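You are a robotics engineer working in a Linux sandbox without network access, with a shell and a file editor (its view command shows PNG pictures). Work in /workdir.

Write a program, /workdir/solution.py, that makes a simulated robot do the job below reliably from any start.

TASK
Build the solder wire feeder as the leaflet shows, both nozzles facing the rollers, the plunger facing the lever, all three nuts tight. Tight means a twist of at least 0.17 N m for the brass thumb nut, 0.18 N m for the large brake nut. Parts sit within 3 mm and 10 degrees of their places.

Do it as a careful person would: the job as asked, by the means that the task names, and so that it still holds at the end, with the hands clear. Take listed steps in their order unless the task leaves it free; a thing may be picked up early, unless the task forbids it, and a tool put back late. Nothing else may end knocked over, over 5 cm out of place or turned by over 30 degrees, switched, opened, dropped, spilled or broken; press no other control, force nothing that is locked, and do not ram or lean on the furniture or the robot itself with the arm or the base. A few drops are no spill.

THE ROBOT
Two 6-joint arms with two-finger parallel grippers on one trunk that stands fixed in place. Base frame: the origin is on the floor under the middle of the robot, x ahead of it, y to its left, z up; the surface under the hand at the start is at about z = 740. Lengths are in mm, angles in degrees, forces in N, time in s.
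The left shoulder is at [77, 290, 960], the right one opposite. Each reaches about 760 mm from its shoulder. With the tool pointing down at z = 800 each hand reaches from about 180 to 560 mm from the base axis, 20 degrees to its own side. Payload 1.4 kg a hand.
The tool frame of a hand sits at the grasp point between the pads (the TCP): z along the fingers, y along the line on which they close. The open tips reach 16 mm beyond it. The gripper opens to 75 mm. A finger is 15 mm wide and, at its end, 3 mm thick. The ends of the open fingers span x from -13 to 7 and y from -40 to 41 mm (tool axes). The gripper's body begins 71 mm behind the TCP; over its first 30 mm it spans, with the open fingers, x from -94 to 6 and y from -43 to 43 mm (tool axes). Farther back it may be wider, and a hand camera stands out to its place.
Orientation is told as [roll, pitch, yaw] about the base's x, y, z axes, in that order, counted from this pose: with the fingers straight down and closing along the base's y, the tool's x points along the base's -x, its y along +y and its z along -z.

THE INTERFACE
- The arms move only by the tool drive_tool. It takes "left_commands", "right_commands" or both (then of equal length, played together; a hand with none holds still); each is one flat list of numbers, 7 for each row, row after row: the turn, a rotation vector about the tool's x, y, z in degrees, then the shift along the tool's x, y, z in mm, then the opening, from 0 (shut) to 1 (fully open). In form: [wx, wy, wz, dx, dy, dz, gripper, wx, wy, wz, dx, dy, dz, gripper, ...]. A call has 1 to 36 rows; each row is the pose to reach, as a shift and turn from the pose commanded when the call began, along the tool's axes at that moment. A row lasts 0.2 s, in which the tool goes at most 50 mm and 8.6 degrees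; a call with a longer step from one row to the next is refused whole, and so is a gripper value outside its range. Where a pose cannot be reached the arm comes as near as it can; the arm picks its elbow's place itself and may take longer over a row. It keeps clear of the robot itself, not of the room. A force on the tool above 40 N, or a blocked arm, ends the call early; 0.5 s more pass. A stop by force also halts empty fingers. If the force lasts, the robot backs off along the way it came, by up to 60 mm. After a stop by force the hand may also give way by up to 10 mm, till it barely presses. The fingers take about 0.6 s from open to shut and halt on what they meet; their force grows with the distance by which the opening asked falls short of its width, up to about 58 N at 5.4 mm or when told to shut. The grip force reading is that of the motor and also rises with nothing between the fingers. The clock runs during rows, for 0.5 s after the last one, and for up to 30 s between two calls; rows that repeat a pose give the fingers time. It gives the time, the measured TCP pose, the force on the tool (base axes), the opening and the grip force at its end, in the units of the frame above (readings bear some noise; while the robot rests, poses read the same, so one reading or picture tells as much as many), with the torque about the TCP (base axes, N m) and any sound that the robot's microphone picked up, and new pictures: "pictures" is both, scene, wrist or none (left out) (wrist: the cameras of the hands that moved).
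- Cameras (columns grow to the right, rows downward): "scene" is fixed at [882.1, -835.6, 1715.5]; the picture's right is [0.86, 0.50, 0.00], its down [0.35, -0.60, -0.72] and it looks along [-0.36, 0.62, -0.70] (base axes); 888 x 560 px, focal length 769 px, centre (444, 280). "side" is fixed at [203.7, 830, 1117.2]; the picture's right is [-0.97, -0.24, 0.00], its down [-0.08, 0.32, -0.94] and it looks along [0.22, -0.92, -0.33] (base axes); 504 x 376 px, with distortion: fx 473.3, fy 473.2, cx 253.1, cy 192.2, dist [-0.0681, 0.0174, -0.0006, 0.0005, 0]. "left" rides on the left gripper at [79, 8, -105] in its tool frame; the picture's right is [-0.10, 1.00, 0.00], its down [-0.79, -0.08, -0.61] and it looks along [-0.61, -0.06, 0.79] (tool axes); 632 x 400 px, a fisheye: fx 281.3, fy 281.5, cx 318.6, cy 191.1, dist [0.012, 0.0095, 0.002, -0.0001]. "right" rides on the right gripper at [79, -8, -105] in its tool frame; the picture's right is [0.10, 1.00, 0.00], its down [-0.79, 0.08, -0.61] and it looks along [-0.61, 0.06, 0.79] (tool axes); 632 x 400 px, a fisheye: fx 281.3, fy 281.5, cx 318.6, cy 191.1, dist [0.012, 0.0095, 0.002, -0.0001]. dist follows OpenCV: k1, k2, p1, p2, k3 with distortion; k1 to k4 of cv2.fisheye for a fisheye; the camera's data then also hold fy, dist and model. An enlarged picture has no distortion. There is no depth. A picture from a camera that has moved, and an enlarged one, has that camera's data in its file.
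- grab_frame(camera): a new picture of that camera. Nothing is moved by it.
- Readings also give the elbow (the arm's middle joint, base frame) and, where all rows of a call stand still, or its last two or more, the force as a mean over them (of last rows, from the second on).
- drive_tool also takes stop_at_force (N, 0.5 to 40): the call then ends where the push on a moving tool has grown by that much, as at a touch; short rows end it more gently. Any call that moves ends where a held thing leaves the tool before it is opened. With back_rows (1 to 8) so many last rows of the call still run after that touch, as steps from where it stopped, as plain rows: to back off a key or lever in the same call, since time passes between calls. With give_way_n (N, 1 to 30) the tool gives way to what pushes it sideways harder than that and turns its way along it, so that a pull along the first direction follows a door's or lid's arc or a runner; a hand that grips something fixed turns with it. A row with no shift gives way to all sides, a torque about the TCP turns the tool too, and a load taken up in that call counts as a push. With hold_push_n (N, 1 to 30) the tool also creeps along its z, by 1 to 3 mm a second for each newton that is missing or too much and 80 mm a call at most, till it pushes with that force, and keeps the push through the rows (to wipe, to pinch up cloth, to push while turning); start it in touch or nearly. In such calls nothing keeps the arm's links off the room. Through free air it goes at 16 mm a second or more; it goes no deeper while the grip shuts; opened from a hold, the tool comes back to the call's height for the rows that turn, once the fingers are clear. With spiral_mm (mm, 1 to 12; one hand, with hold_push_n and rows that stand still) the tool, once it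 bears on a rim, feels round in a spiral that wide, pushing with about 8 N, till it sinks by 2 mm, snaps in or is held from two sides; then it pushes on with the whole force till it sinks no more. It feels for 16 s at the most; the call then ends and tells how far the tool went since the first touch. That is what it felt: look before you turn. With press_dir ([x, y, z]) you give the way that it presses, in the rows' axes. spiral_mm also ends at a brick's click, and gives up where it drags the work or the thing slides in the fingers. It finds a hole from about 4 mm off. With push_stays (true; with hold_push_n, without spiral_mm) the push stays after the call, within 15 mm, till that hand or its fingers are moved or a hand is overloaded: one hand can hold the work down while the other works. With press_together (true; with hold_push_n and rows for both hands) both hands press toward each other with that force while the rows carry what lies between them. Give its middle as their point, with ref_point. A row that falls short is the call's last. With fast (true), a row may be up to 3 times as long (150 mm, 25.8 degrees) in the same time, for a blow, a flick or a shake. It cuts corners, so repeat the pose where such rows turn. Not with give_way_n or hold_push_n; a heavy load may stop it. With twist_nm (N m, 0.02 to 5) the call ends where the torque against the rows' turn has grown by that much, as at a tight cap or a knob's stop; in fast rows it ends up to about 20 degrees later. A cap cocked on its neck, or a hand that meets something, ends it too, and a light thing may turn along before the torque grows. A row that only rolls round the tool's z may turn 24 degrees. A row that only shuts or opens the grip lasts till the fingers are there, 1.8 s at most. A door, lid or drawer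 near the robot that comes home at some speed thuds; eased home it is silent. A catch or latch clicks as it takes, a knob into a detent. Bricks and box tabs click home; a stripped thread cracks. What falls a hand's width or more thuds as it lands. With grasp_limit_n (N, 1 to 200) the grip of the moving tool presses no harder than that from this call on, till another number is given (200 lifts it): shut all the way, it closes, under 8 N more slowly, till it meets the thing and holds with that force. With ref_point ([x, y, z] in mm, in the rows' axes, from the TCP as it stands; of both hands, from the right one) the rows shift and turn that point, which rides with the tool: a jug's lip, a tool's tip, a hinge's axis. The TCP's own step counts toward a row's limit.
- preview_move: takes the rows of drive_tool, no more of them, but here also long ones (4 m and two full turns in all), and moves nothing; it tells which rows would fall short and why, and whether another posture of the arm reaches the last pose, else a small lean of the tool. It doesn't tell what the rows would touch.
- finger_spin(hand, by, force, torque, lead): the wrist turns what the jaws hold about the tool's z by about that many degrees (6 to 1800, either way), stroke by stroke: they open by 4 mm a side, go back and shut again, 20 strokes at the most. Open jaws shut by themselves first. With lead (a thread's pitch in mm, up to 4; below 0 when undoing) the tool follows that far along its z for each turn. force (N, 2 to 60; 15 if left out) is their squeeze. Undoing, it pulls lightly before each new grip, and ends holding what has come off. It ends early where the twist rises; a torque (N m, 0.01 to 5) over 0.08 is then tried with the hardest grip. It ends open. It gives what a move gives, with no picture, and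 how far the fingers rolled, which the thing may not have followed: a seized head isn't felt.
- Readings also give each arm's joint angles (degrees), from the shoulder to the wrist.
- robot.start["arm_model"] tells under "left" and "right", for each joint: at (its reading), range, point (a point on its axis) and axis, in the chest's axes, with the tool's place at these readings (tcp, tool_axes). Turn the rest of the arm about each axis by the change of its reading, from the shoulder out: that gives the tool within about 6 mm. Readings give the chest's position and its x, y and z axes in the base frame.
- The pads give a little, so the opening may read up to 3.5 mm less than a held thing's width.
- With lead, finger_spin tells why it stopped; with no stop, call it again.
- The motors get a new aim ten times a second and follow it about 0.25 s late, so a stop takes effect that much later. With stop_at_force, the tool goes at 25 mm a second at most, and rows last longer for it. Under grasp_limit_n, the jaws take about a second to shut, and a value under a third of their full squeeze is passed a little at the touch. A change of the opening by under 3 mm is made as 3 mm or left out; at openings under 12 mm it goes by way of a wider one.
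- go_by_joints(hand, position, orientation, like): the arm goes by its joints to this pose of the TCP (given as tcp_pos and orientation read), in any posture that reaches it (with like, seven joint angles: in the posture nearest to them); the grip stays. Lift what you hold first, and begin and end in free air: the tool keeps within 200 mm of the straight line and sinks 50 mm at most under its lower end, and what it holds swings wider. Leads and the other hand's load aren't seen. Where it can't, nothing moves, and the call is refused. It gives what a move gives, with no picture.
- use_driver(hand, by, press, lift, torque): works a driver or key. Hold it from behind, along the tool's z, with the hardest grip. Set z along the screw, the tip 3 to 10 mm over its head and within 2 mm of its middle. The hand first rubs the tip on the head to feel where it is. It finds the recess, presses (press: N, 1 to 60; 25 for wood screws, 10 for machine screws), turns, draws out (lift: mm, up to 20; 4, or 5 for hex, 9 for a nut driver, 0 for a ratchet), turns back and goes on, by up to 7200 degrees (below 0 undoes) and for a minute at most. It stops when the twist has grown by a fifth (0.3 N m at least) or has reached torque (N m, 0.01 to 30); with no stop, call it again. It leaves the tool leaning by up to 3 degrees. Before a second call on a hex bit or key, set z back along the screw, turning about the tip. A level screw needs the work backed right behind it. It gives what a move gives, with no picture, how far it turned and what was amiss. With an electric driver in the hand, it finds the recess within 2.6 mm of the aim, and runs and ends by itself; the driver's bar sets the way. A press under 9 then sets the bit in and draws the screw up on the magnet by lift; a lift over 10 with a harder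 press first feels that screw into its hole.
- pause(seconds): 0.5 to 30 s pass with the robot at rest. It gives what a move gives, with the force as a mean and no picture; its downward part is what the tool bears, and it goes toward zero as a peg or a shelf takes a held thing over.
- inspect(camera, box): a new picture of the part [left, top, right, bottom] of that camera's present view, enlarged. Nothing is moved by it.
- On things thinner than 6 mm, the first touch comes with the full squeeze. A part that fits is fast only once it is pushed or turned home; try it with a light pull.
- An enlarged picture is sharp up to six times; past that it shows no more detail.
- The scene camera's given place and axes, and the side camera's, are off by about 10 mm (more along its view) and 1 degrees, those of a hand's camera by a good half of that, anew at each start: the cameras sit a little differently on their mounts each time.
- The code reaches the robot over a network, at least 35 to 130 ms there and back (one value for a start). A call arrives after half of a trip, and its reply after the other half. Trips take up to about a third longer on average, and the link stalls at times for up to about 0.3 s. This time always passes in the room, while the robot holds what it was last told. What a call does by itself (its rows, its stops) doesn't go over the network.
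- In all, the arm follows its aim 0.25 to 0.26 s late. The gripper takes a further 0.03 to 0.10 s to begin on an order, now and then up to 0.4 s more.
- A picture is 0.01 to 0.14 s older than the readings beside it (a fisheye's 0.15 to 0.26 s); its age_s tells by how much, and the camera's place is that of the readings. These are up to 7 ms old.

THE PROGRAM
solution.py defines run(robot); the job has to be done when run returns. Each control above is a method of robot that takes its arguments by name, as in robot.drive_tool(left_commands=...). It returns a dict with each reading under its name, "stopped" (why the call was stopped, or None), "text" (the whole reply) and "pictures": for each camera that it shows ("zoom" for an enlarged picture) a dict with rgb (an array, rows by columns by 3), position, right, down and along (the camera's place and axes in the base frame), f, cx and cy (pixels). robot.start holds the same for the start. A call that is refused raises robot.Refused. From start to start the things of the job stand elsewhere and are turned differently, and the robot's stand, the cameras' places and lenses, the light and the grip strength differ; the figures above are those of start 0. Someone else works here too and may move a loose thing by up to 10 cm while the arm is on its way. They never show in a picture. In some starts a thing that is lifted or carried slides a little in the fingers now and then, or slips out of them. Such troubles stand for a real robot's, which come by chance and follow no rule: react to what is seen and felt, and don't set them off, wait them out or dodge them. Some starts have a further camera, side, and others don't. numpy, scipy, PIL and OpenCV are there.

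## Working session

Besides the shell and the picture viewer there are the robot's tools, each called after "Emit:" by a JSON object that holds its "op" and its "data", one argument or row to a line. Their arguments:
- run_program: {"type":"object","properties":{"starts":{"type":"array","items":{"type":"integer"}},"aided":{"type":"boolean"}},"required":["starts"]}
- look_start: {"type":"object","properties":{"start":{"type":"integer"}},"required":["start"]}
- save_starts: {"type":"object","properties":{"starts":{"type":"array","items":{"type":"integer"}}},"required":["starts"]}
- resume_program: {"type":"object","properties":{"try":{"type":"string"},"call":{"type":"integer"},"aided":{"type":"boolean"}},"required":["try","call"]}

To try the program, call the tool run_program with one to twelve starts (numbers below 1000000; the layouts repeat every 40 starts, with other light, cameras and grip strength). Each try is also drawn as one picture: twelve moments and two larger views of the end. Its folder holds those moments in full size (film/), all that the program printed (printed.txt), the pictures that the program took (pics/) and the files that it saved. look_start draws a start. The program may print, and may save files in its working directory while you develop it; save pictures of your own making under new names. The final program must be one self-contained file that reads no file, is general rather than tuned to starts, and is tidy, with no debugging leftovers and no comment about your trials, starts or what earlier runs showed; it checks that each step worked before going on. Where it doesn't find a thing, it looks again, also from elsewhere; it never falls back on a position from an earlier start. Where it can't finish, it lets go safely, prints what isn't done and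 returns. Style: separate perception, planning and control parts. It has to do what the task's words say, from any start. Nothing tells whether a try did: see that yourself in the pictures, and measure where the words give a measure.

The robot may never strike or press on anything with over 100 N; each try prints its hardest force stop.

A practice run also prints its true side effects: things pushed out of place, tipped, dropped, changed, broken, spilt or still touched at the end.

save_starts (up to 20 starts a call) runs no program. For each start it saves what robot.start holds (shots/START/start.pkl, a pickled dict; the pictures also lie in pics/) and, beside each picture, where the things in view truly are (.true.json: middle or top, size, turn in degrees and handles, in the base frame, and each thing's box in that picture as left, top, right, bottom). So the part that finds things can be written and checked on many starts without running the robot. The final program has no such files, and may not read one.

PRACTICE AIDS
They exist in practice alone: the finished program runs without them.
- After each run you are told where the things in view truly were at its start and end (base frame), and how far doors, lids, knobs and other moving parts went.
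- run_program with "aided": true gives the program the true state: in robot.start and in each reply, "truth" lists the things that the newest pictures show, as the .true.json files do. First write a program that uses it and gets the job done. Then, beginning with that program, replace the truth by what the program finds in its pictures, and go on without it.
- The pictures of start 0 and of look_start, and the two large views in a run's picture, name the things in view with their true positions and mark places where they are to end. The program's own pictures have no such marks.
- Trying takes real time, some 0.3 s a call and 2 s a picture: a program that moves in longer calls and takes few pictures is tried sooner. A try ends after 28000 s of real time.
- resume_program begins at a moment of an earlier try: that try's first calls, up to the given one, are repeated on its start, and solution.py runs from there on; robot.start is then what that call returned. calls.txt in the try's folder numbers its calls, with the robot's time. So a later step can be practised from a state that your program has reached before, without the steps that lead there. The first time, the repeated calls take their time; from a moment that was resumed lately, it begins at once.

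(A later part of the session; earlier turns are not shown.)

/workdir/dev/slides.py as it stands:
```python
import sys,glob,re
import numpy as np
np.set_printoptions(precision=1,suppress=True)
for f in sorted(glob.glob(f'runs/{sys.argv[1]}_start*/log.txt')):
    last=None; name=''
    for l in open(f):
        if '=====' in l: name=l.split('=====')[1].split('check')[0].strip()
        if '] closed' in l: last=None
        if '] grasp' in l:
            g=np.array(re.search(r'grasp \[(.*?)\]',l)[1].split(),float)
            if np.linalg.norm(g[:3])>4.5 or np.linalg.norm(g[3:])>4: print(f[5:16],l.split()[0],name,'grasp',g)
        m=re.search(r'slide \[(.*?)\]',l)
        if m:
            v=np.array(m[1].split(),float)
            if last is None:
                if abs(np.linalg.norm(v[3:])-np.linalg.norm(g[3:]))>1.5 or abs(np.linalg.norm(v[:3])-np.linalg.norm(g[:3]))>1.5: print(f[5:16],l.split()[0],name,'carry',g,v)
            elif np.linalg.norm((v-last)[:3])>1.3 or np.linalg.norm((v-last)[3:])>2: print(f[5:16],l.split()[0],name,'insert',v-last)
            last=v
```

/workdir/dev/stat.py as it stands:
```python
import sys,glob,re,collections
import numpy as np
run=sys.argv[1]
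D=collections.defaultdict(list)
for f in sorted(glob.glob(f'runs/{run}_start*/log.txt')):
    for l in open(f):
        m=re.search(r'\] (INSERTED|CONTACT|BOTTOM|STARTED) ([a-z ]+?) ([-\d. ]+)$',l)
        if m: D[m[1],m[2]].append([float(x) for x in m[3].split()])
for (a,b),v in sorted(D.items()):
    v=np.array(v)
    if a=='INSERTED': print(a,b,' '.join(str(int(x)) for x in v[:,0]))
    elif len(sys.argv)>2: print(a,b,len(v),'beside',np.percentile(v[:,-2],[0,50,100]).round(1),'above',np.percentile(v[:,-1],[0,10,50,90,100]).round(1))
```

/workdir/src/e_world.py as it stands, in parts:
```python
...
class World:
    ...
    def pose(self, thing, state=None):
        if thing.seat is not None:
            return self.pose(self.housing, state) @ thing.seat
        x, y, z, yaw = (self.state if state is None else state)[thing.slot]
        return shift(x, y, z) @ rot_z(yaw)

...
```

Emit:
{"op": "run_program", "data": {
  "starts": [81,87,90,93,54,55,56,57,58,59,60,61]
}}

```text
start 81: the program crashed; ended at 908 s after 526 calls; force stops 4, the hardest at 41 N; side effects: none; picture: runs/024_start81/film.png
truly, at the start (base frame, mm): feeder housing middle [343.0, 85.0, 787.0], turned 169.0 degrees; drive roller middle [410.0, -190.0, 751.0], turned -60.0 degrees; pinch lever middle [528.0, -162.0, 756.0], turned -60.0 degrees; pinch roller middle [440.0, -242.0, 751.0], turned -60.0 degrees; spring block middle [584.0, -263.0, 754.0], turned -60.0 degrees; wire guide middle [467.0, -163.0, 755.0], turned 30.0 degrees; wire guide middle [502.0, -224.0, 755.0], turned 30.0 degrees; spacer sleeve middle [470.0, -294.0, 757.0], turned -60.0 degrees; spacer sleeve middle [493.0, -333.0, 757.0], turned -60.0 degrees; amber roller cover middle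 [595.0, 34.0, 754.0], turned -113.0 degrees; brake disc middle [499.0, 365.0, 748.0], turned -96.0 degrees; small solder spool middle [605.0, 422.0, 760.0], turned -96.0 degrees; pressure collar middle [492.0, 295.0, 749.0], turned -96.0 degrees; brass thumb nut middle [597.0, 340.0, 751.0], turned 84.0 degrees; brass thumb nut middle [591.0, 280.0, 751.0], turned 84.0 degrees; large brake nut middle [506.0, 435.0, 751.0], turned 84.0 degrees
truly, at the end (base frame, mm): feeder housing middle [343.0, 85.0, 787.0], turned 169.0 degrees; drive roller middle [307.0, 107.0, 789.0], turned -11.0 degrees; pinch lever middle [301.0, 78.0, 786.0], turned -11.0 degrees; pinch roller middle [301.0, 79.0, 789.0], turned 1.0 degrees; spring block middle [335.0, 53.0, 784.0], turned 169.0 degrees; wire guide middle [276.0, 98.0, 785.0], turned -11.0 degrees; wire guide middle [333.0, 87.0, 785.0], turned 169.0 degrees; spacer sleeve middle [370.0, 99.0, 787.0], turned -10.0 degrees; spacer sleeve middle [236.0, 87.0, 787.0], turned 8.0 degrees; amber roller cover middle [614.0, 23.0, 751.0], turned -125.0 degrees; brake disc middle [499.0, 365.0, 748.0], turned -96.0 degrees; small solder spool middle [605.0, 422.0, 760.0], turned -96.0 degrees; pressure collar middle [492.0, 295.0, 749.0], turned -96.0 degrees; brass thumb nut middle [597.0, 340.0, 751.0], turned 84.0 degrees; brass thumb nut middle [591.0, 280.0, 751.0], turned 84.0 degrees; large brake nut middle [506.0, 435.0, 751.0], turned 84.0 degrees
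the spring block is not where it was; trying again
the cover has been moved; trying again
the cover did not come up in the fingers; trying again
the housing is not where it was; trying again
the fingers met something on their way down; trying again
the cover is not where it was; trying again
no hand can take the cover where it lies; trying again
Traceback (most recent call last):
  File "solution.py", line 1809, in run
    (experiment if 'experiment' in globals() else _run)(_Robot(robot))
    ~~~~~~~~~~~~~~~~~~~~~~~~~~~~~~~~~~~~~~~~~~~~~~~~~~~^^^^^^^^^^^^^^^
  File "solution.py", line 1674, in run
    fitter.fit(step)
    ~~~~~~~~~~^^^^^^
  File "solution.py", line 1793, in _fit_step
    return _fit(self, step)
  File "solution.py", line 1644, in fit
    self.search(wanted, world.pose(wanted)[:2, 3])
    ~~~~~~~~~~~^^^^^^^^^^^^^^^^^^^^^^^^^^^^^^^^^^^
  File "solution.py", line 1394, in search
    raise Failure(f"the {thing.kind.name} is nowhere to be seen")
<run_path>.Failure: the cover is nowhere to be seen

start 87: the program ran to its end; ended at 1321 s after 799 calls; force stops 0; side effects: none; picture: runs/024_start87/film.png
truly, at the start (base frame, mm): feeder housing middle [494.0, 27.0, 787.0], turned 24.0 degrees; drive roller middle [487.0, -216.0, 751.0], turned -53.0 degrees; pinch lever middle [601.0, -174.0, 756.0], turned -53.0 degrees; pinch roller middle [523.0, -263.0, 751.0], turned -53.0 degrees; spring block middle [668.0, -267.0, 754.0], turned -53.0 degrees; wire guide middle [541.0, -182.0, 755.0], turned 37.0 degrees; wire guide middle [583.0, -238.0, 755.0], turned 37.0 degrees; spacer sleeve middle [559.0, -311.0, 757.0], turned -53.0 degrees; spacer sleeve middle [586.0, -347.0, 757.0], turned -53.0 degrees; amber roller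 cover middle [689.0, 94.0, 754.0], turned -100.0 degrees; brake disc middle [474.0, 341.0, 748.0], turned -64.0 degrees; small solder spool middle [533.0, 446.0, 760.0], turned -64.0 degrees; pressure collar middle [504.0, 278.0, 749.0], turned -64.0 degrees; brass thumb nut middle [570.0, 372.0, 751.0], turned 116.0 degrees; brass thumb nut middle [596.0, 318.0, 751.0], turned 116.0 degrees; large brake nut middle [443.0, 404.0, 751.0], turned 116.0 degrees
truly, at the end (base frame, mm): feeder housing middle [494.0, 28.0, 787.0], turned 24.0 degrees; drive roller middle [537.0, 30.0, 789.0], turned -66.0 degrees; pinch lever middle [524.0, 57.0, 786.0], turned 24.0 degrees; pinch roller middle [525.0, 57.0, 789.0], turned -28.0 degrees; spring block middle [483.0, 58.0, 784.0], turned 24.0 degrees; wire guide middle [557.0, 56.0, 785.0], turned -156.0 degrees; wire guide middle [505.0, 32.0, 785.0], turned 23.0 degrees; spacer sleeve middle [480.0, 2.0, 787.0], turned -17.0 degrees; spacer sleeve middle [584.0, 88.0, 787.0], turned -28.0 degrees; amber roller cover middle [531.0, 45.0, 803.0], turned 24.0 degrees; brake disc middle [406.0, 10.0, 778.0], turned -111.0 degrees; small solder spool middle [406.0, 9.0, 799.0], turned -117.0 degrees; pressure collar middle [406.0, 9.0, 820.0], turned -101.0 degrees; brass thumb nut middle [584.0, 88.0, 813.0], turned 60.0 degrees; brass thumb nut middle [480.0, 1.0, 813.0], turned 39.0 degrees; large brake nut middle [406.0, 10.0, 832.0], turned 38.0 degrees
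no hand can take the cover where it lies; trying again

start 90: the program ran to its end; ended at 1234 s after 782 calls; force stops 0; side effects: none; picture: runs/024_start90/film.png
truly, at the start (base frame, mm): feeder housing middle [296.0, 114.0, 787.0], turned -174.0 degrees; drive roller middle [337.0, -45.0, 751.0], turned -105.0 degrees; pinch lever middle [440.0, -109.0, 756.0], turned -105.0 degrees; pinch roller middle [322.0, -103.0, 751.0], turned -105.0 degrees; spring block middle [408.0, -219.0, 754.0], turned -105.0 degrees; wire guide middle [397.0, -66.0, 755.0], turned -15.0 degrees; wire guide middle [378.0, -134.0, 755.0], turned -15.0 degrees; spacer sleeve middle [306.0, -161.0, 757.0], turned -105.0 degrees; spacer sleeve middle [294.0, -205.0, 757.0], turned -105.0 degrees; amber roller cover middle [568.0, 89.0, 754.0], turned -99.0 degrees; brake disc middle [372.0, 375.0, 748.0], turned -102.0 degrees; small solder spool middle [484.0, 420.0, 760.0], turned -102.0 degrees; pressure collar middle [356.0, 307.0, 749.0], turned -102.0 degrees; brass thumb nut middle [466.0, 339.0, 751.0], turned 78.0 degrees; brass thumb nut middle [453.0, 280.0, 751.0], turned 78.0 degrees; large brake nut middle [387.0, 443.0, 751.0], turned 78.0 degrees
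truly, at the end (base frame, mm): feeder housing middle [296.0, 113.0, 787.0], turned -174.0 degrees; drive roller middle [255.0, 124.0, 789.0], turned -84.0 degrees; pinch lever middle [257.0, 95.0, 786.0], turned 6.0 degrees; pinch roller middle [257.0, 96.0, 789.0], turned -109.0 degrees; spring block middle [297.0, 81.0, 784.0], turned -175.0 degrees; wire guide middle [227.0, 107.0, 785.0], turned 6.0 degrees; wire guide middle [285.0, 112.0, 785.0], turned -174.0 degrees; spacer sleeve middle [318.0, 134.0, 787.0], turned -79.0 degrees; spacer sleeve middle [193.0, 84.0, 787.0], turned -80.0 degrees; amber roller cover middle [255.0, 110.0, 803.0], turned -174.0 degrees; brake disc middle [385.0, 103.0, 778.0], turned -156.0 degrees; small solder spool middle [385.0, 103.0, 799.0], turned -154.0 degrees; pressure collar middle [385.0, 103.0, 820.0], turned -136.0 degrees; brass thumb nut middle [318.0, 134.0, 813.0], turned 3.0 degrees; brass thumb nut middle [192.0, 85.0, 813.0], turned 1.0 degrees; large brake nut middle [385.0, 102.0, 832.0], turned -12.0 degrees
the fingers met something on their way down; trying again

start 93: the program ran to its end; ended at 1147 s after 751 calls; force stops 5, the hardest at 44 N; side effects: none; picture: runs/024_start93/film.png
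truly, at the start (base frame, mm): feeder housing middle [334.0, -68.0, 787.0], turned 26.0 degrees; drive roller middle [360.0, -281.0, 751.0], turned -104.0 degrees; pinch lever middle [464.0, -344.0, 756.0], turned -104.0 degrees; pinch roller middle [345.0, -339.0, 751.0], turned -104.0 degrees; spring block middle [433.0, -455.0, 754.0], turned -104.0 degrees; wire guide middle [420.0, -302.0, 755.0], turned -14.0 degrees; wire guide middle [402.0, -369.0, 755.0], turned -14.0 degrees; spacer sleeve middle [330.0, -397.0, 757.0], turned -104.0 degrees; spacer sleeve middle [319.0, -441.0, 757.0], turned -104.0 degrees; amber roller cover middle [581.0, -175.0, 754.0], turned -98.0 degrees; brake disc middle [304.0, 211.0, 748.0], turned -65.0 degrees; small solder spool middle [365.0, 315.0, 760.0], turned -65.0 degrees; pressure collar middle [334.0, 148.0, 749.0], turned -65.0 degrees; brass thumb nut middle [401.0, 240.0, 751.0], turned 115.0 degrees; brass thumb nut middle [426.0, 186.0, 751.0], turned 115.0 degrees; large brake nut middle [274.0, 274.0, 751.0], turned 115.0 degrees
truly, at the end (base frame, mm): feeder housing middle [370.0, -45.0, 787.0], turned 23.0 degrees; drive roller middle [412.0, -42.0, 789.0], turned -67.0 degrees; pinch lever middle [401.0, -16.0, 786.0], turned 24.0 degrees; pinch roller middle [400.0, -16.0, 789.0], turned 0.0 degrees; spring block middle [359.0, -15.0, 784.0], turned 24.0 degrees; wire guide middle [380.0, -41.0, 785.0], turned 23.0 degrees; wire guide middle [433.0, -18.0, 785.0], turned -156.0 degrees; spacer sleeve middle [460.0, 13.0, 787.0], turned -48.0 degrees; spacer sleeve middle [354.0, -71.0, 787.0], turned -41.0 degrees; amber roller cover middle [408.0, -29.0, 803.0], turned -157.0 degrees; brake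 disc middle [282.0, -62.0, 778.0], turned -111.0 degrees; small solder spool middle [281.0, -61.0, 799.0], turned -131.0 degrees; pressure collar middle [281.0, -61.0, 820.0], turned -102.0 degrees; brass thumb nut middle [460.0, 13.0, 813.0], turned 62.0 degrees; brass thumb nut middle [355.0, -71.0, 813.0], turned 48.0 degrees; large brake nut middle [281.0, -62.0, 832.0], turned 73.0 degrees
the wire guide is not where it was; trying again

start 54: the program ran to its end; ended at 1052 s after 684 calls; force stops 0; side effects: none; picture: runs/024_start54/film.png
truly, at the start (base frame, mm): feeder housing middle [358.0, -58.0, 787.0], turned 124.0 degrees; drive roller middle [395.0, -288.0, 751.0], turned -108.0 degrees; pinch lever middle [494.0, -357.0, 756.0], turned -108.0 degrees; pinch roller middle [376.0, -345.0, 751.0], turned -108.0 degrees; spring block middle [457.0, -466.0, 754.0], turned -108.0 degrees; wire guide middle [453.0, -313.0, 755.0], turned -18.0 degrees; wire guide middle [432.0, -379.0, 755.0], turned -18.0 degrees; spacer sleeve middle [358.0, -403.0, 757.0], turned -108.0 degrees; spacer sleeve middle [344.0, -445.0, 757.0], turned -108.0 degrees; amber roller cover middle [564.0, -126.0, 754.0], turned -96.0 degrees; brake disc middle [506.0, 266.0, 748.0], turned -97.0 degrees; small solder spool middle [614.0, 321.0, 760.0], turned -97.0 degrees; pressure collar middle [497.0, 197.0, 749.0], turned -97.0 degrees; brass thumb nut middle [603.0, 238.0, 751.0], turned 83.0 degrees; brass thumb nut middle [595.0, 179.0, 751.0], turned 83.0 degrees; large brake nut middle [515.0, 335.0, 751.0], turned 83.0 degrees
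truly, at the end (base frame, mm): feeder housing middle [358.0, -59.0, 787.0], turned 125.0 degrees; drive roller middle [347.0, -18.0, 789.0], turned -55.0 degrees; pinch lever middle [324.0, -34.0, 786.0], turned -55.0 degrees; pinch roller middle [324.0, -34.0, 789.0], turned -54.0 degrees; spring block middle [330.0, -75.0, 784.0], turned 125.0 degrees; wire guide middle [319.0, -2.0, 785.0], turned -55.0 degrees; wire guide middle [352.0, -50.0, 785.0], turned 125.0 degrees; spacer sleeve middle [387.0, -68.0, 787.0], turned -52.0 degrees; spacer sleeve middle [284.0, 19.0, 787.0], turned -21.0 degrees; amber roller cover middle [335.0, -26.0, 803.0], turned -56.0 degrees; brake disc middle [391.0, -142.0, 778.0], turned -142.0 degrees; small solder spool middle [391.0, -143.0, 799.0], turned -151.0 degrees; pressure collar middle [392.0, -143.0, 820.0], turned -142.0 degrees; brass thumb nut middle [386.0, -68.0, 813.0], turned 14.0 degrees; brass thumb nut middle [283.0, 19.0, 813.0], turned 9.0 degrees; large brake nut middle [392.0, -142.0, 832.0], turned 0.0 degrees

start 55: the program ran to its end; ended at 1089 s after 663 calls; force stops 0; side effects: none; picture: runs/024_start55/film.png
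truly, at the start (base frame, mm): feeder housing middle [372.0, 17.0, 787.0], turned -31.0 degrees; drive roller middle [318.0, -217.0, 751.0], turned -106.0 degrees; pinch lever middle [420.0, -282.0, 756.0], turned -106.0 degrees; pinch roller middle [302.0, -274.0, 751.0], turned -106.0 degrees; spring block middle [386.0, -392.0, 754.0], turned -106.0 degrees; wire guide middle [377.0, -239.0, 755.0], turned -16.0 degrees; wire guide middle [358.0, -306.0, 755.0], turned -16.0 degrees; spacer sleeve middle [285.0, -332.0, 757.0], turned -106.0 degrees; spacer sleeve middle [273.0, -375.0, 757.0], turned -106.0 degrees; amber roller cover middle [563.0, -45.0, 754.0], turned -80.0 degrees; brake disc middle [343.0, 347.0, 748.0], turned -114.0 degrees; small solder spool middle [462.0, 369.0, 760.0], turned -114.0 degrees; pressure collar middle [315.0, 283.0, 749.0], turned -114.0 degrees; brass thumb nut middle [429.0, 293.0, 751.0], turned 66.0 degrees; brass thumb nut middle [405.0, 238.0, 751.0], turned 66.0 degrees; large brake nut middle [371.0, 411.0, 751.0], turned 66.0 degrees
truly, at the end (base frame, mm): feeder housing middle [372.0, 17.0, 787.0], turned -32.0 degrees; drive roller middle [399.0, -16.0, 789.0], turned -121.0 degrees; pinch lever middle [413.0, 8.0, 786.0], turned -31.0 degrees; pinch roller middle [413.0, 8.0, 789.0], turned -77.0 degrees; spring block middle [390.0, 43.0, 784.0], turned -32.0 degrees; wire guide middle [381.0, 11.0, 785.0], turned -32.0 degrees; wire guide middle [431.0, -20.0, 785.0], turned 149.0 degrees; spacer sleeve middle [343.0, 14.0, 787.0], turned -19.0 degrees; spacer sleeve middle [472.0, -24.0, 787.0], turned -16.0 degrees; amber roller cover middle [408.0, -5.0, 803.0], turned -31.0 degrees; brake disc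 middle [307.0, 80.0, 778.0], turned -164.0 degrees; small solder spool middle [308.0, 79.0, 799.0], turned -166.0 degrees; pressure collar middle [307.0, 79.0, 820.0], turned -146.0 degrees; brass thumb nut middle [342.0, 14.0, 813.0], turned -13.0 degrees; brass thumb nut middle [472.0, -23.0, 813.0], turned -19.0 degrees; large brake nut middle [307.0, 80.0, 832.0], turned -15.0 degrees
the brass nut is not where it was; trying again

start 56: the program ran to its end; ended at 1152 s after 690 calls; force stops 0; side effects: none; picture: runs/024_start56/film.png
truly, at the start (base frame, mm): feeder housing middle [447.0, -33.0, 787.0], turned 147.0 degrees; drive roller middle [535.0, -221.0, 751.0], turned -114.0 degrees; pinch lever middle [627.0, -300.0, 756.0], turned -114.0 degrees; pinch roller middle [511.0, -276.0, 751.0], turned -114.0 degrees; spring block middle [578.0, -405.0, 754.0], turned -114.0 degrees; wire guide middle [591.0, -252.0, 755.0], turned -24.0 degrees; wire guide middle [562.0, -316.0, 755.0], turned -24.0 degrees; spacer sleeve middle [486.0, -331.0, 757.0], turned -114.0 degrees; spacer sleeve middle [468.0, -372.0, 757.0], turned -114.0 degrees; amber roller cover middle [663.0, -12.0, 754.0], turned -83.0 degrees; brake disc middle [444.0, 229.0, 748.0], turned -80.0 degrees; small solder spool middle [530.0, 314.0, 760.0], turned -80.0 degrees; pressure collar middle [456.0, 161.0, 749.0], turned -80.0 degrees; brass thumb nut middle [545.0, 233.0, 751.0], turned 100.0 degrees; brass thumb nut middle [556.0, 174.0, 751.0], turned 100.0 degrees; large brake nut middle [431.0, 298.0, 751.0], turned 100.0 degrees
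truly, at the end (base frame, mm): feeder housing middle [447.0, -33.0, 787.0], turned 147.0 degrees; drive roller middle [421.0, 1.0, 789.0], turned -123.0 degrees; pinch lever middle [406.0, -23.0, 786.0], turned -32.0 degrees; pinch roller middle [406.0, -23.0, 789.0], turned -66.0 degrees; spring block middle [428.0, -59.0, 784.0], turned 147.0 degrees; wire guide middle [438.0, -27.0, 785.0], turned 148.0 degrees; wire guide middle [389.0, 5.0, 785.0], turned -33.0 degrees; spacer sleeve middle [477.0, -30.0, 787.0], turned -76.0 degrees; spacer sleeve middle [348.0, 9.0, 787.0], turned -56.0 degrees; amber roller cover middle [413.0, -11.0, 803.0], turned -33.0 degrees; brake disc middle [511.0, -97.0, 778.0], turned -73.0 degrees; small solder spool middle [511.0, -96.0, 799.0], turned -122.0 degrees; pressure collar middle [511.0, -96.0, 820.0], turned -92.0 degrees; brass thumb nut middle [348.0, 9.0, 813.0], turned 28.0 degrees; brass thumb nut middle [477.0, -31.0, 813.0], turned 50.0 degrees; large brake nut middle [510.0, -97.0, 832.0], turned 35.0 degrees
the cover has been moved; trying again

start 57: the program ran to its end; ended at 1112 s after 691 calls; force stops 0; side effects: none; picture: runs/024_start57/film.png
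truly, at the start (base frame, mm): feeder housing middle [474.0, 31.0, 787.0], turned -74.0 degrees; drive roller middle [575.0, -215.0, 751.0], turned -92.0 degrees; pinch lever middle [689.0, -255.0, 756.0], turned -92.0 degrees; pinch roller middle [572.0, -275.0, 751.0], turned -92.0 degrees; spring block middle [682.0, -370.0, 754.0], turned -92.0 degrees; wire guide middle [637.0, -223.0, 755.0], turned -2.0 degrees; wire guide middle [635.0, -293.0, 755.0], turned -2.0 degrees; spacer sleeve middle [570.0, -335.0, 757.0], turned -92.0 degrees; spacer sleeve middle [568.0, -380.0, 757.0], turned -92.0 degrees; amber roller cover middle [637.0, 2.0, 754.0], turned -78.0 degrees; brake disc middle [421.0, 343.0, 748.0], turned -103.0 degrees; small solder spool middle [533.0, 388.0, 760.0], turned -103.0 degrees; pressure collar middle [405.0, 275.0, 749.0], turned -103.0 degrees; brass thumb nut middle [515.0, 307.0, 751.0], turned 77.0 degrees; brass thumb nut middle [502.0, 248.0, 751.0], turned 77.0 degrees; large brake nut middle [436.0, 412.0, 751.0], turned 77.0 degrees
truly, at the end (base frame, mm): feeder housing middle [475.0, 31.0, 787.0], turned -73.0 degrees; drive roller middle [472.0, -12.0, 789.0], turned -73.0 degrees; pinch lever middle [500.0, -3.0, 786.0], turned -74.0 degrees; pinch roller middle [500.0, -3.0, 789.0], turned -57.0 degrees; spring block middle [506.0, 38.0, 784.0], turned -74.0 degrees; wire guide middle [478.0, 20.0, 785.0], turned -74.0 degrees; wire guide middle [494.0, -35.0, 785.0], turned 105.0 degrees; spacer sleeve middle [451.0, 48.0, 787.0], turned -47.0 degrees; spacer sleeve middle [522.0, -66.0, 787.0], turned -56.0 degrees; amber roller cover middle [487.0, -9.0, 803.0], turned -74.0 degrees; brake disc middle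 [470.0, 121.0, 778.0], turned -136.0 degrees; small solder spool middle [470.0, 121.0, 799.0], turned -137.0 degrees; pressure collar middle [469.0, 121.0, 820.0], turned -127.0 degrees; brass thumb nut middle [522.0, -66.0, 813.0], turned 11.0 degrees; brass thumb nut middle [451.0, 48.0, 813.0], turned 24.0 degrees; large brake nut middle [469.0, 121.0, 832.0], turned 9.0 degrees
the pinch lever is not where it was; trying again

start 58: the program ran to its end; ended at 1139 s after 696 calls; force stops 0; side effects: none; picture: runs/024_start58/film.png
truly, at the start (base frame, mm): feeder housing middle [419.0, 123.0, 787.0], turned 143.0 degrees; drive roller middle [375.0, -133.0, 751.0], turned -89.0 degrees; pinch lever middle [491.0, -165.0, 756.0], turned -89.0 degrees; pinch roller middle [376.0, -193.0, 751.0], turned -89.0 degrees; spring block middle [492.0, -280.0, 754.0], turned -89.0 degrees; wire guide middle [438.0, -136.0, 755.0], turned 1.0 degrees; wire guide middle [439.0, -206.0, 755.0], turned 1.0 degrees; spacer sleeve middle [378.0, -253.0, 757.0], turned -89.0 degrees; spacer sleeve middle [379.0, -298.0, 757.0], turned -89.0 degrees; amber roller cover middle [605.0, 58.0, 754.0], turned -85.0 degrees; brake disc middle [456.0, 400.0, 748.0], turned -79.0 degrees; small solder spool middle [541.0, 486.0, 760.0], turned -79.0 degrees; pressure collar middle [469.0, 331.0, 749.0], turned -79.0 degrees; brass thumb nut middle [557.0, 404.0, 751.0], turned 101.0 degrees; brass thumb nut middle [568.0, 345.0, 751.0], turned 101.0 degrees; large brake nut middle [443.0, 469.0, 751.0], turned 101.0 degrees
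truly, at the end (base frame, mm): feeder housing middle [419.0, 122.0, 787.0], turned 143.0 degrees; drive roller middle [396.0, 158.0, 789.0], turned -36.0 degrees; pinch lever middle [378.0, 134.0, 786.0], turned -37.0 degrees; pinch roller middle [378.0, 134.0, 789.0], turned -47.0 degrees; spring block middle [398.0, 97.0, 784.0], turned 143.0 degrees; wire guide middle [410.0, 129.0, 785.0], turned 143.0 degrees; wire guide middle [364.0, 163.0, 785.0], turned -37.0 degrees; spacer sleeve middle [324.0, 171.0, 787.0], turned -36.0 degrees; spacer sleeve middle [449.0, 122.0, 787.0], turned -46.0 degrees; amber roller cover middle [387.0, 147.0, 803.0], turned -37.0 degrees; brake disc middle [478.0, 53.0, 778.0], turned -125.0 degrees; small solder spool middle [478.0, 53.0, 799.0], turned -139.0 degrees; pressure collar middle [478.0, 53.0, 820.0], turned -117.0 degrees; brass thumb nut middle [323.0, 171.0, 813.0], turned 33.0 degrees; brass thumb nut middle [449.0, 122.0, 813.0], turned 48.0 degrees; large brake nut middle [477.0, 53.0, 832.0], turned 20.0 degrees

start 59: the program crashed; ended at 640 s after 395 calls; force stops 0; side effects: none; picture: runs/024_start59/film.png
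truly, at the start (base frame, mm): feeder housing middle [362.0, 40.0, 787.0], turned 58.0 degrees; drive roller middle [335.0, -171.0, 751.0], turned -95.0 degrees; pinch lever middle [447.0, -215.0, 756.0], turned -95.0 degrees; pinch roller middle [330.0, -230.0, 751.0], turned -95.0 degrees; spring block middle [435.0, -330.0, 754.0], turned -95.0 degrees; wire guide middle [397.0, -181.0, 755.0], turned -5.0 degrees; wire guide middle [391.0, -251.0, 755.0], turned -5.0 degrees; spacer sleeve middle [325.0, -290.0, 757.0], turned -95.0 degrees; spacer sleeve middle [321.0, -335.0, 757.0], turned -95.0 degrees; amber roller cover middle [594.0, 97.0, 754.0], turned -78.0 degrees; brake disc middle [415.0, 322.0, 748.0], turned -90.0 degrees; small solder spool middle [515.0, 390.0, 760.0], turned -90.0 degrees; pressure collar middle [416.0, 252.0, 749.0], turned -90.0 degrees; brass thumb nut middle [516.0, 307.0, 751.0], turned 90.0 degrees; brass thumb nut middle [516.0, 247.0, 751.0], turned 90.0 degrees; large brake nut middle [415.0, 392.0, 751.0], turned 90.0 degrees
truly, at the end (base frame, mm): feeder housing middle [362.0, 40.0, 787.0], turned 58.0 degrees; drive roller middle [396.0, 66.0, 789.0], turned -32.0 degrees; pinch lever middle [371.0, 81.0, 786.0], turned -122.0 degrees; pinch roller middle [371.0, 82.0, 789.0], turned -123.0 degrees; spring block middle [336.0, 59.0, 784.0], turned 58.0 degrees; wire guide middle [368.0, 50.0, 785.0], turned 58.0 degrees; wire guide middle [399.0, 98.0, 785.0], turned -123.0 degrees; spacer sleeve middle [403.0, 139.0, 787.0], turned -15.0 degrees; spacer sleeve middle [365.0, 10.0, 787.0], turned -42.0 degrees; amber roller cover middle [615.0, 99.0, 751.0], turned -74.0 degrees; brake disc middle [415.0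, 322.0, 748.0], turned -90.0 degrees; small solder spool middle [515.0, 390.0, 760.0], turned -90.0 degrees; pressure collar middle [416.0, 252.0, 749.0], turned -90.0 degrees; brass thumb nut middle [516.0, 307.0, 751.0], turned 90.0 degrees; brass thumb nut middle [516.0, 247.0, 751.0], turned 90.0 degrees; large brake nut middle [415.0, 392.0, 751.0], turned 90.0 degrees
the cover is not where it was; trying again
Traceback (most recent call last):
  File "solution.py", line 1809, in run
    (experiment if 'experiment' in globals() else _run)(_Robot(robot))
    ~~~~~~~~~~~~~~~~~~~~~~~~~~~~~~~~~~~~~~~~~~~~~~~~~~~^^^^^^^^^^^^^^^
  File "solution.py", line 1674, in run
    fitter.fit(step)
    ~~~~~~~~~~^^^^^^
  File "solution.py", line 1793, in _fit_step
    return _fit(self, step)
  File "solution.py", line 1644, in fit
    self.search(wanted, world.pose(wanted)[:2, 3])
    ~~~~~~~~~~~^^^^^^^^^^^^^^^^^^^^^^^^^^^^^^^^^^^
  File "solution.py", line 1394, in search
    raise Failure(f"the {thing.kind.name} is nowhere to be seen")
<run_path>.Failure: the cover is nowhere to be seen

start 60: the program ran to its end; ended at 1174 s after 703 calls; force stops 0; side effects: none; picture: runs/024_start60/film.png
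truly, at the start (base frame, mm): feeder housing middle [425.0, -8.0, 787.0], turned 146.0 degrees; drive roller middle [545.0, -218.0, 751.0], turned -87.0 degrees; pinch lever middle [663.0, -247.0, 756.0], turned -87.0 degrees; pinch roller middle [548.0, -278.0, 751.0], turned -87.0 degrees; spring block middle [666.0, -362.0, 754.0], turned -87.0 degrees; wire guide middle [608.0, -220.0, 755.0], turned 3.0 degrees; wire guide middle [612.0, -290.0, 755.0], turned 3.0 degrees; spacer sleeve middle [551.0, -338.0, 757.0], turned -87.0 degrees; spacer sleeve middle [553.0, -383.0, 757.0], turned -87.0 degrees; amber roller cover middle [617.0, -69.0, 754.0], turned -96.0 degrees; brake disc middle [446.0, 327.0, 748.0], turned -91.0 degrees; small solder spool middle [547.0, 393.0, 760.0], turned -91.0 degrees; pressure collar middle [444.0, 257.0, 749.0], turned -91.0 degrees; brass thumb nut middle [545.0, 310.0, 751.0], turned 89.0 degrees; brass thumb nut middle [544.0, 250.0, 751.0], turned 89.0 degrees; large brake nut middle [447.0, 397.0, 751.0], turned 89.0 degrees
truly, at the end (base frame, mm): feeder housing middle [425.0, -8.0, 787.0], turned 145.0 degrees; drive roller middle [401.0, 26.0, 789.0], turned -35.0 degrees; pinch lever middle [385.0, 3.0, 786.0], turned -34.0 degrees; pinch roller middle [385.0, 3.0, 789.0], turned -33.0 degrees; spring block middle [405.0, -34.0, 784.0], turned 144.0 degrees; wire guide middle [369.0, 31.0, 785.0], turned -35.0 degrees; wire guide middle [416.0, -2.0, 785.0], turned 145.0 degrees; spacer sleeve middle [455.0, -7.0, 787.0], turned -48.0 degrees; spacer sleeve middle [328.0, 37.0, 787.0], turned -21.0 degrees; amber roller cover middle [393.0, 15.0, 803.0], turned 145.0 degrees; brake disc middle [486.0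, -75.0, 778.0], turned -116.0 degrees; small solder spool middle [487.0, -75.0, 799.0], turned -144.0 degrees; pressure collar middle [486.0, -75.0, 820.0], turned -125.0 degrees; brass thumb nut middle [328.0, 37.0, 813.0], turned 16.0 degrees; brass thumb nut middle [455.0, -7.0, 813.0], turned 35.0 degrees; large brake nut middle [486.0, -75.0, 832.0], turned 7.0 degrees
the pinch roller is not where it was; trying again

start 61: the program crashed; ended at 666 s after 413 calls; force stops 0; side effects: none; picture: runs/024_start61/film.png
truly, at the start (base frame, mm): feeder housing middle [460.0, 55.0, 787.0], turned 163.0 degrees; drive roller middle [366.0, -223.0, 751.0], turned -56.0 degrees; pinch lever middle [482.0, -187.0, 756.0], turned -56.0 degrees; pinch roller middle [400.0, -272.0, 751.0], turned -56.0 degrees; spring block middle [544.0, -283.0, 754.0], turned -56.0 degrees; wire guide middle [421.0, -192.0, 755.0], turned 34.0 degrees; wire guide middle [460.0, -250.0, 755.0], turned 34.0 degrees; spacer sleeve middle [433.0, -322.0, 757.0], turned -56.0 degrees; spacer sleeve middle [458.0, -359.0, 757.0], turned -56.0 degrees; amber roller cover middle [675.0, 95.0, 754.0], turned -88.0 degrees; brake disc middle [438.0, 321.0, 748.0], turned -69.0 degrees; small solder spool middle [508.0, 420.0, 760.0], turned -69.0 degrees; pressure collar middle [463.0, 256.0, 749.0], turned -69.0 degrees; brass thumb nut middle [537.0, 343.0, 751.0], turned 111.0 degrees; brass thumb nut middle [558.0, 287.0, 751.0], turned 111.0 degrees; large brake nut middle [413.0, 387.0, 751.0], turned 111.0 degrees
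truly, at the end (base frame, mm): feeder housing middle [460.0, 55.0, 787.0], turned 163.0 degrees; drive roller middle [426.0, 81.0, 789.0], turned -16.0 degrees; pinch lever middle [418.0, 53.0, 786.0], turned -17.0 degrees; pinch roller middle [418.0, 53.0, 789.0], turned 1.0 degrees; spring block middle [449.0, 24.0, 784.0], turned 163.0 degrees; wire guide middle [394.0, 75.0, 785.0], turned -17.0 degrees; wire guide middle [450.0, 58.0, 785.0], turned 163.0 degrees; spacer sleeve middle [488.0, 66.0, 787.0], turned -10.0 degrees; spacer sleeve middle [353.0, 68.0, 787.0], turned -1.0 degrees; amber roller cover middle [695.0, 96.0, 751.0], turned -35.0 degrees; brake disc middle [438.0, 321.0, 748.0], turned -69.0 degrees; small solder spool middle [508.0, 420.0, 760.0], turned -69.0 degrees; pressure collar middle [463.0, 256.0, 749.0], turned -69.0 degrees; brass thumb nut middle [537.0, 343.0, 751.0], turned 111.0 degrees; brass thumb nut middle [558.0, 287.0, 751.0], turned 111.0 degrees; large brake nut middle [413.0, 387.0, 751.0], turned 111.0 degrees
the drive roller did not come up in the fingers; trying again
the cover is not where it was; trying again
the cover is not where it was; trying again
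the cover is not where it was; trying again
the cover is not where it was; trying again
the cover is not where it was; trying again
the cover is not where it was; trying again
the cover is not where it was; trying again
the cover is not where it was; trying again
the cover is not where it was; trying again
the cover is not where it was; trying again
Traceback (most recent call last):
  File "solution.py", line 1809, in run
    (experiment if 'experiment' in globals() else _run)(_Robot(robot))
    ~~~~~~~~~~~~~~~~~~~~~~~~~~~~~~~~~~~~~~~~~~~~~~~~~~~^^^^^^^^^^^^^^^
  File "solution.py", line 1674, in run
    fitter.fit(step)
    ~~~~~~~~~~^^^^^^
  File "solution.py", line 1793, in _fit_step
    return _fit(self, step)
  File "solution.py", line 1667, in fit
    raise Failure(f"the {thing.kind.name} could not be fitted")
<run_path>.Failure: the cover could not be fitted
```

```bash
cd /workdir; python3 dev/stat.py 024 | cut -c10-; python3 dev/slides.py 024 | cut -c5-100; L(){ sed -E 's/ [0-9]+s [0-9]+r//; s/the commanded pose.*//; s/ +/ /g' | cut -c1-${1:-150}; }; echo == 93; grep -m2 -B7 -A1 -E "TEXT.*[0-9] N" runs/024_start93/log.txt | grep -v "fit#" | L 200; echo == 81;  awk '/step 8/{p=1} p' runs/024_start81/log.txt | grep -v -E "fit#|seen|faces" | head -36 | L 210
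```

```text
brake disc 1 1 1 1 1 1 1 1 1
brake nut 2 1 1 1 1 1 1 1 1
brass nut 2 1 1 2 2 1 1 1 1 1 1 2 1 1 1 1 1 1
cover 2 1 1 1 1 1 1 1 11
drive roller 1 1 1 1 1 1 1 1 1 1 2 1
pinch lever 1 1 1 1 1 1 1 1 1 2 1 2
pinch roller 1 1 1 1 1 1 1 1 1 3 2 1
pressure collar 1 1 1 1 1 2 2 1 1
spacer sleeve 1 1 1 1 1 2 2 2 1 1 1 1 1 2 1 2 1 3 1 1 2 1 1 1
spool 2 1 1 1 1 1 1 1 1
spring block 1 1 1 1 1 1 1 1 1 1 1 1
wire guide 2 1 1 2 1 1 1 1 1 1 1 1 3 1 1 1 1 1 1 1 2 1 1 2
start54 [508 step 11 brake disc grasp [-4.8  0.3 -0.1  0.1  1.4 -0.1]
start57 [324 step 8 cover grasp [-4.1 -2.1  0.4 -1.1  1.4 -1.3]
start93 [109 step 1 pinch lever carry [ 0.4  2.1  1.2  2.6 -0.5 -0.1] [-0.8  0.1 -0.3 -0.2 -2.7 
start93 [331 step 8 cover carry [ 1.3  0.1  1.  -0.1  0.3  0.1] [-2.5 -0.  -0.8  0.1  2.8 -0.2]
start93 [352 step 8 cover insert [ 0.4  0.1 -0.4  0.5 -2.  -0.3]
start93 [358 step 8 cover insert [ 0.4  0.  -0.1  0.3 -2.2 -0.2]
start93 [364 step 8 cover insert [ 0.7  0.1  0.   0.2 -3.2 -0.2]
start93 [370 step 8 cover insert [-0.5 -0.8  2.7 -0.7 -6.1 -0.5]
start93 [387 step 8 cover insert [ 1.5  0.9 -3.5  0.9  5.3  0.5]
== 93
[331] seat [-16.36 1.83 13.36 -0.01 5.67 1.43] slide [-2.47 -0.03 -0.84 0.09 2.79 -0.16]
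[334] seat [-16.59 1.14 10.24 -0.44 3.56 0.74] slide [-2.4 0.05 -0.98 0.08 2.8 -0.18]
[337] TEXT drive_tool stops so far: 1, the hardest at 44 N | stopped in row 7 (right hand): the force on the tool passed its limit at 44 N (the readings are from after the stop); 
[337] plunge [-18.55 0.56 -4.82 -0.15 4.41 1.37] [-7.3 -3.1 15.5]
[338] TEXT drive_tool stops so far: 1, the hardest at 44 N
== 81
[286] ===== step 8 cover checkpoint 286
[286] leg right w56 tilt38 tip[-20. 0. 4.] final=False cost6.00 to[250. -60. 740.] q[ 27. 69. 47. 28. 65. -30.]->[ 38. 17. 150. -18. 60. -42.] ('right', np.float64(4.804273259929017), np.float64(166.0), array([
[288] PRINT the cover has been moved; trying again
[290] leg right w56 tilt20 tip[-68. 0. -2.] final=True cost3.91 to[291. 87. 802.] q[ 28. 73. 37. 49. 77. -33.]->[ 71. 41. 85. 47. 109. 85.] None
[293] TEXT drive_tool stopped in row 8 (right hand): the force on the tool changed by as much as was asked; 
[293] reached [-7.55 -3.76 -5.9 0.74 -1.24 0.03]
[298] TEXT drive_tool stops so far: 1, the hardest at 40 N | stopped in row 3 (right hand): the force on the tool passed its limit at 40 N (the readings are from after the stop); 
[299] TEXT drive_tool stops so far: 1, the hardest at 40 N
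[300] TEXT drive_tool stops so far: 1, the hardest at 40 N
[300] closed [-5.85 -4.27 0.62 0.22 -0.5 -0.06] 55.40 [ 5.2 3.3 -0.4]
[301] TEXT drive_tool stops so far: 2, the hardest at 40 N | stopped in row 3 (right hand): the force on the tool passed its limit at 40 N (the readings are from after the stop); 
[301] PRINT the cover did not come up in the fingers; trying again
[302] TEXT drive_tool stops so far: 2, the hardest at 40 N
[304] TEXT drive_tool stops so far: 2, the hardest at 40 N
[304] set down None [-1.24 3.13 -1.3 0.72 0.14 0.47] [6.2 2.9 0.4]
[305] TEXT drive_tool stops so far: 2, the hardest at 40 N
[306] TEXT drive_tool stops so far: 2, the hardest at 40 N
[306] leg right w56 tilt20 tip[-68. 0. -2.] final=True cost3.89 to[291. 88. 802.] q[ 27. 73. 37. 49. 77. -33.]->[ 71. 41. 85. 47. 109. 85.] None
[307] TEXT drive_tool stops so far: 2, the hardest at 40 N
[309] TEXT drive_tool stops so far: 2, the hardest at 40 N
[309] reached [-3.57 -1.62 -3.48 0.26 -0.4 -0.1 ]
[311] TEXT drive_tool stops so far: 2, the hardest at 40 N
[312] TEXT drive_tool stops so far: 2, the hardest at 40 N
[312] closed [ 0.67 0.78 -0.34 -0.1 0.05 -0.06] 55.40 [-0.7 -0.6 1.7]
[313] TEXT drive_tool stops so far: 2, the hardest at 40 N
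[314] grasp [0.11 0.43 0.66 0.29 0.42 0.45]
[315] TEXT drive_tool stops so far: 2, the hardest at 40 N
[316] PRINT the housing is not where it was; trying again
[317] TEXT drive_tool stops so far: 2, the hardest at 40 N
[319] TEXT drive_tool stops so far: 2, the hardest at 40 N | stopped in row 6 (right hand): the force on the tool changed by as much as was asked; 
[319] set down stopped in row 6 (right hand): the force on the tool changed by as much as was asked; 
[320] TEXT drive_tool stops so far: 2, the hardest at 40 N
[321] TEXT drive_tool stops so far: 2, the hardest at 40 N
[322] TEXT drive_tool stops so far: 2, the hardest at 40 N
[323] TEXT drive_tool stops so far: 2, the hardest at 40 N
[324] TEXT drive_tool stops so far: 2, the hardest at 40 N
```

```bash
cd /workdir; cat > dev/L <<'EOF'
#!/bin/bash
# L run start from to [width]
awk -v a=$3 -v b=$4 '{n=substr($1,2)+0} n>=a&&n<=b' /workdir/runs/$1_start$2/log.txt | sed -E 's/ [0-9]+s [0-9]+r//; s/the commanded pose.*//; s/ +/ /g; s/stops so far: [0-9]+, the hardest at [0-9]+ N//; s/np.float64//g; s/stopped in row/stop/; s/the force on the tool changed by as much as was asked/FORCE/' | grep -v -E "TEXT drive_tool *$|faces back" | cut -c1-${5:-150}
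EOF
chmod +x dev/L; dev/L 024 93 316 331 220 | grep -v -E "seen|reached|closed"; dev/L 024 81 288 300 | grep -v TEXT; dev/L 024 81 315 316;  echo; for s in 59 61; do echo == $s; n=$(grep "step 8" runs/024_start$s/log.txt | awk '{print $NF}'); dev/L 024 $s $n $((n+12)) 260 | tail -n +4; done; echo; n=$(grep -m1 PRINT runs/024_start61/log.txt | awk '{print substr($1,2)}'); dev/L 024 61 $((n-2)) $((n+9))
```

```text
[319] fit#187 sight BASE7 s=0.81 n=917
[320] fit#188 sight_seated SLEEVE s=0.89 n=170
[320] seated [-0.13 -0.64 0.91 -0.29 0.13 -0. ] eye [-99.24 -22.97 151.43]
[320] ===== step 8 cover checkpoint 320
[320] leg right w56 tilt20 tip[-68. 0. -2.] final=True cost2.84 to[375. -42. 801.] q[ 3. 71. 42. 66. 67. -79.]->[ 40. 18. 124. 21. 92. 12.] ('right', (3.455495439537702), (172.0), array([ 3.68, 53.7 , 85.08, 3.13, 86.62,
[322] fit#189 sight COVER s=0.96 n=431
[324] fit#190 sight COVER s=0.94 n=437
[328] fit#191 sight_held COVER s=0.95 n=369
[328] grasp [ 1.3 0.11 1.03 -0.07 0.33 0.14]
[330] fit#192 sight BASE8 s=0.82 n=471
[331] fit#193 sight_held COVER s=0.46 n=177
[331] fit#194 sight_held COVER s=0.86 n=322
[331] seat [-16.36 1.83 13.36 -0.01 5.67 1.43] slide [-2.47 -0.03 -0.84 0.09 2.79 -0.16]
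[288] fit#163 sight COVER s=0.57 n=211
[288] fit#164 sight COVER s=0.96 n=377
[288] PRINT the cover has been moved; trying again
[290] leg right w56 tilt20 tip[-68. 0. -2.] final=True cost3.91 to[291. 87. 802.] q[ 28. 73. 37. 49. 77. -33.]->[ 71. 41. 85. 47. 109. 85.] None
[292] fit#165 sight COVER s=0.97 n=426
[293] reached [-7.55 -3.76 -5.9 0.74 -1.24 0.03]
[294] fit#166 sight COVER s=0.97 n=407
[294] seen [-10.87 -5. -1.28 0.72 -1.24 -0.06]
[300] closed [-5.85 -4.27 0.62 0.22 -0.5 -0.06] 55.40 [ 5.2 3.3 -0.4]
[316] fit#172 sight BASE8 s=0.55 n=19
[316] fit#173 sight BASE8 s=0.69 n=23
[316] PRINT the housing is not where it was; trying again

== 59
[282] leg left w56 tilt30 tip[ 0. 0. -2.] final=True cost2.64 to[384. 83. 801.] q[ 16. 71. 42. 49. 63. -58.]->[ 28. 35. 97. 48. 60. -95.] ('left', (3.8987393496424207), (171.99999999999997), array([ 27.74, 65.52, 65.23, 0.91, 91.74, -42.67]))
[286] fit#155 sight COVER s=0.94 n=438
[287] reached [ 0.83 4.76 0.28 -0.75 0.39 -0.45]
[288] fit#156 sight COVER s=0.35 n=142
[288] fit#157 sight COVER s=0.34 n=123
[288] PRINT the cover is not where it was; trying again
[294] fit#158 _confirm COVER s=0.72 n=133
== 61
[309] leg None ('left', (5.054096346860626), (-160.00000000000003), array([ 14.49, 76.69, 42.82, 15.43, 91.19, -43.69]))
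[314] fit#166 sight COVER s=0.98 n=508
[318] fit#167 sight COVER s=0.11 n=28
[318] fit#168 sight COVER s=0.49 n=127
[318] PRINT the cover is not where it was; trying again

[61] fit#52 sight DRIVE s=0.93 n=396
[61] seen [ 0.4 -0.58 0.81 0.09 -0.15 0.35]
[62] closed [ 0.4 -0.58 0.81 0.09 -0.15 0.35] 26.70 [ 0.6 -0.5 3.9]
[63] TEXT drive_tool stop 6 (right hand): the held thing left the tool; 
[63] PRINT the drive roller did not come up in the fingers; trying again
[67] fit#53 _confirm DRIVE s=0.73 n=80
[68] fit#54 _confirm DRIVE s=0.71 n=231
[68] found drive roller [ 383.35 -219.7 743.46] 0.71 231 361
[68] leg right w28 tilt20 tip[0. 0. 4.] final=True cost2.11 to[438. 89. 782.] q[ 13. 24. 131. 9. 90. 2.]->[ 44. 61. 54. 50. 86. -10.] None
[70] fit#55 sight DRIVE s=0.93 n=384
[71] reached [ 0.48 0.03 -1.05 -0.02 0.04 -0.08]
[72] fit#56 sight DRIVE s=0.93 n=397
[72] seen [ 0.94 0.18 -0.49 -0.03 0.05 -0.1 ]
```

```bash
cd /workdir/dev; python3 fv.py 3 0.68 024_start93 192 194 024_start81 166 024_start59 155 156 024_start61 168; ls ../runs/024_start93/film | tr '\n' ' '; sed -n '329p;337p;387p' ../runs/024_start93/calls.txt; sed -n '293p;301p' ../runs/024_start81/calls.txt;  ls ../runs/024_start81/film | tr '\n' ' '
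```

```text
00_0s.png 01_45s.png 02_85s.png 03_130s.png 04_188s.png 05_262s.png 06_411s.png 07_566s.png 08_744s.png 09_871s.png 10_1021s.png 11_1147s.png 329 483.7 s drive_tool
337 491.4 s drive_tool
387 554.4 s inspect
293 458.2 s drive_tool
301 467.6 s drive_tool
00_0s.png 01_44s.png 02_71s.png 03_110s.png 04_150s.png 05_218s.png 06_277s.png 07_380s.png 08_475s.png 09_666s.png 10_780s.png 11_908s.png 
```

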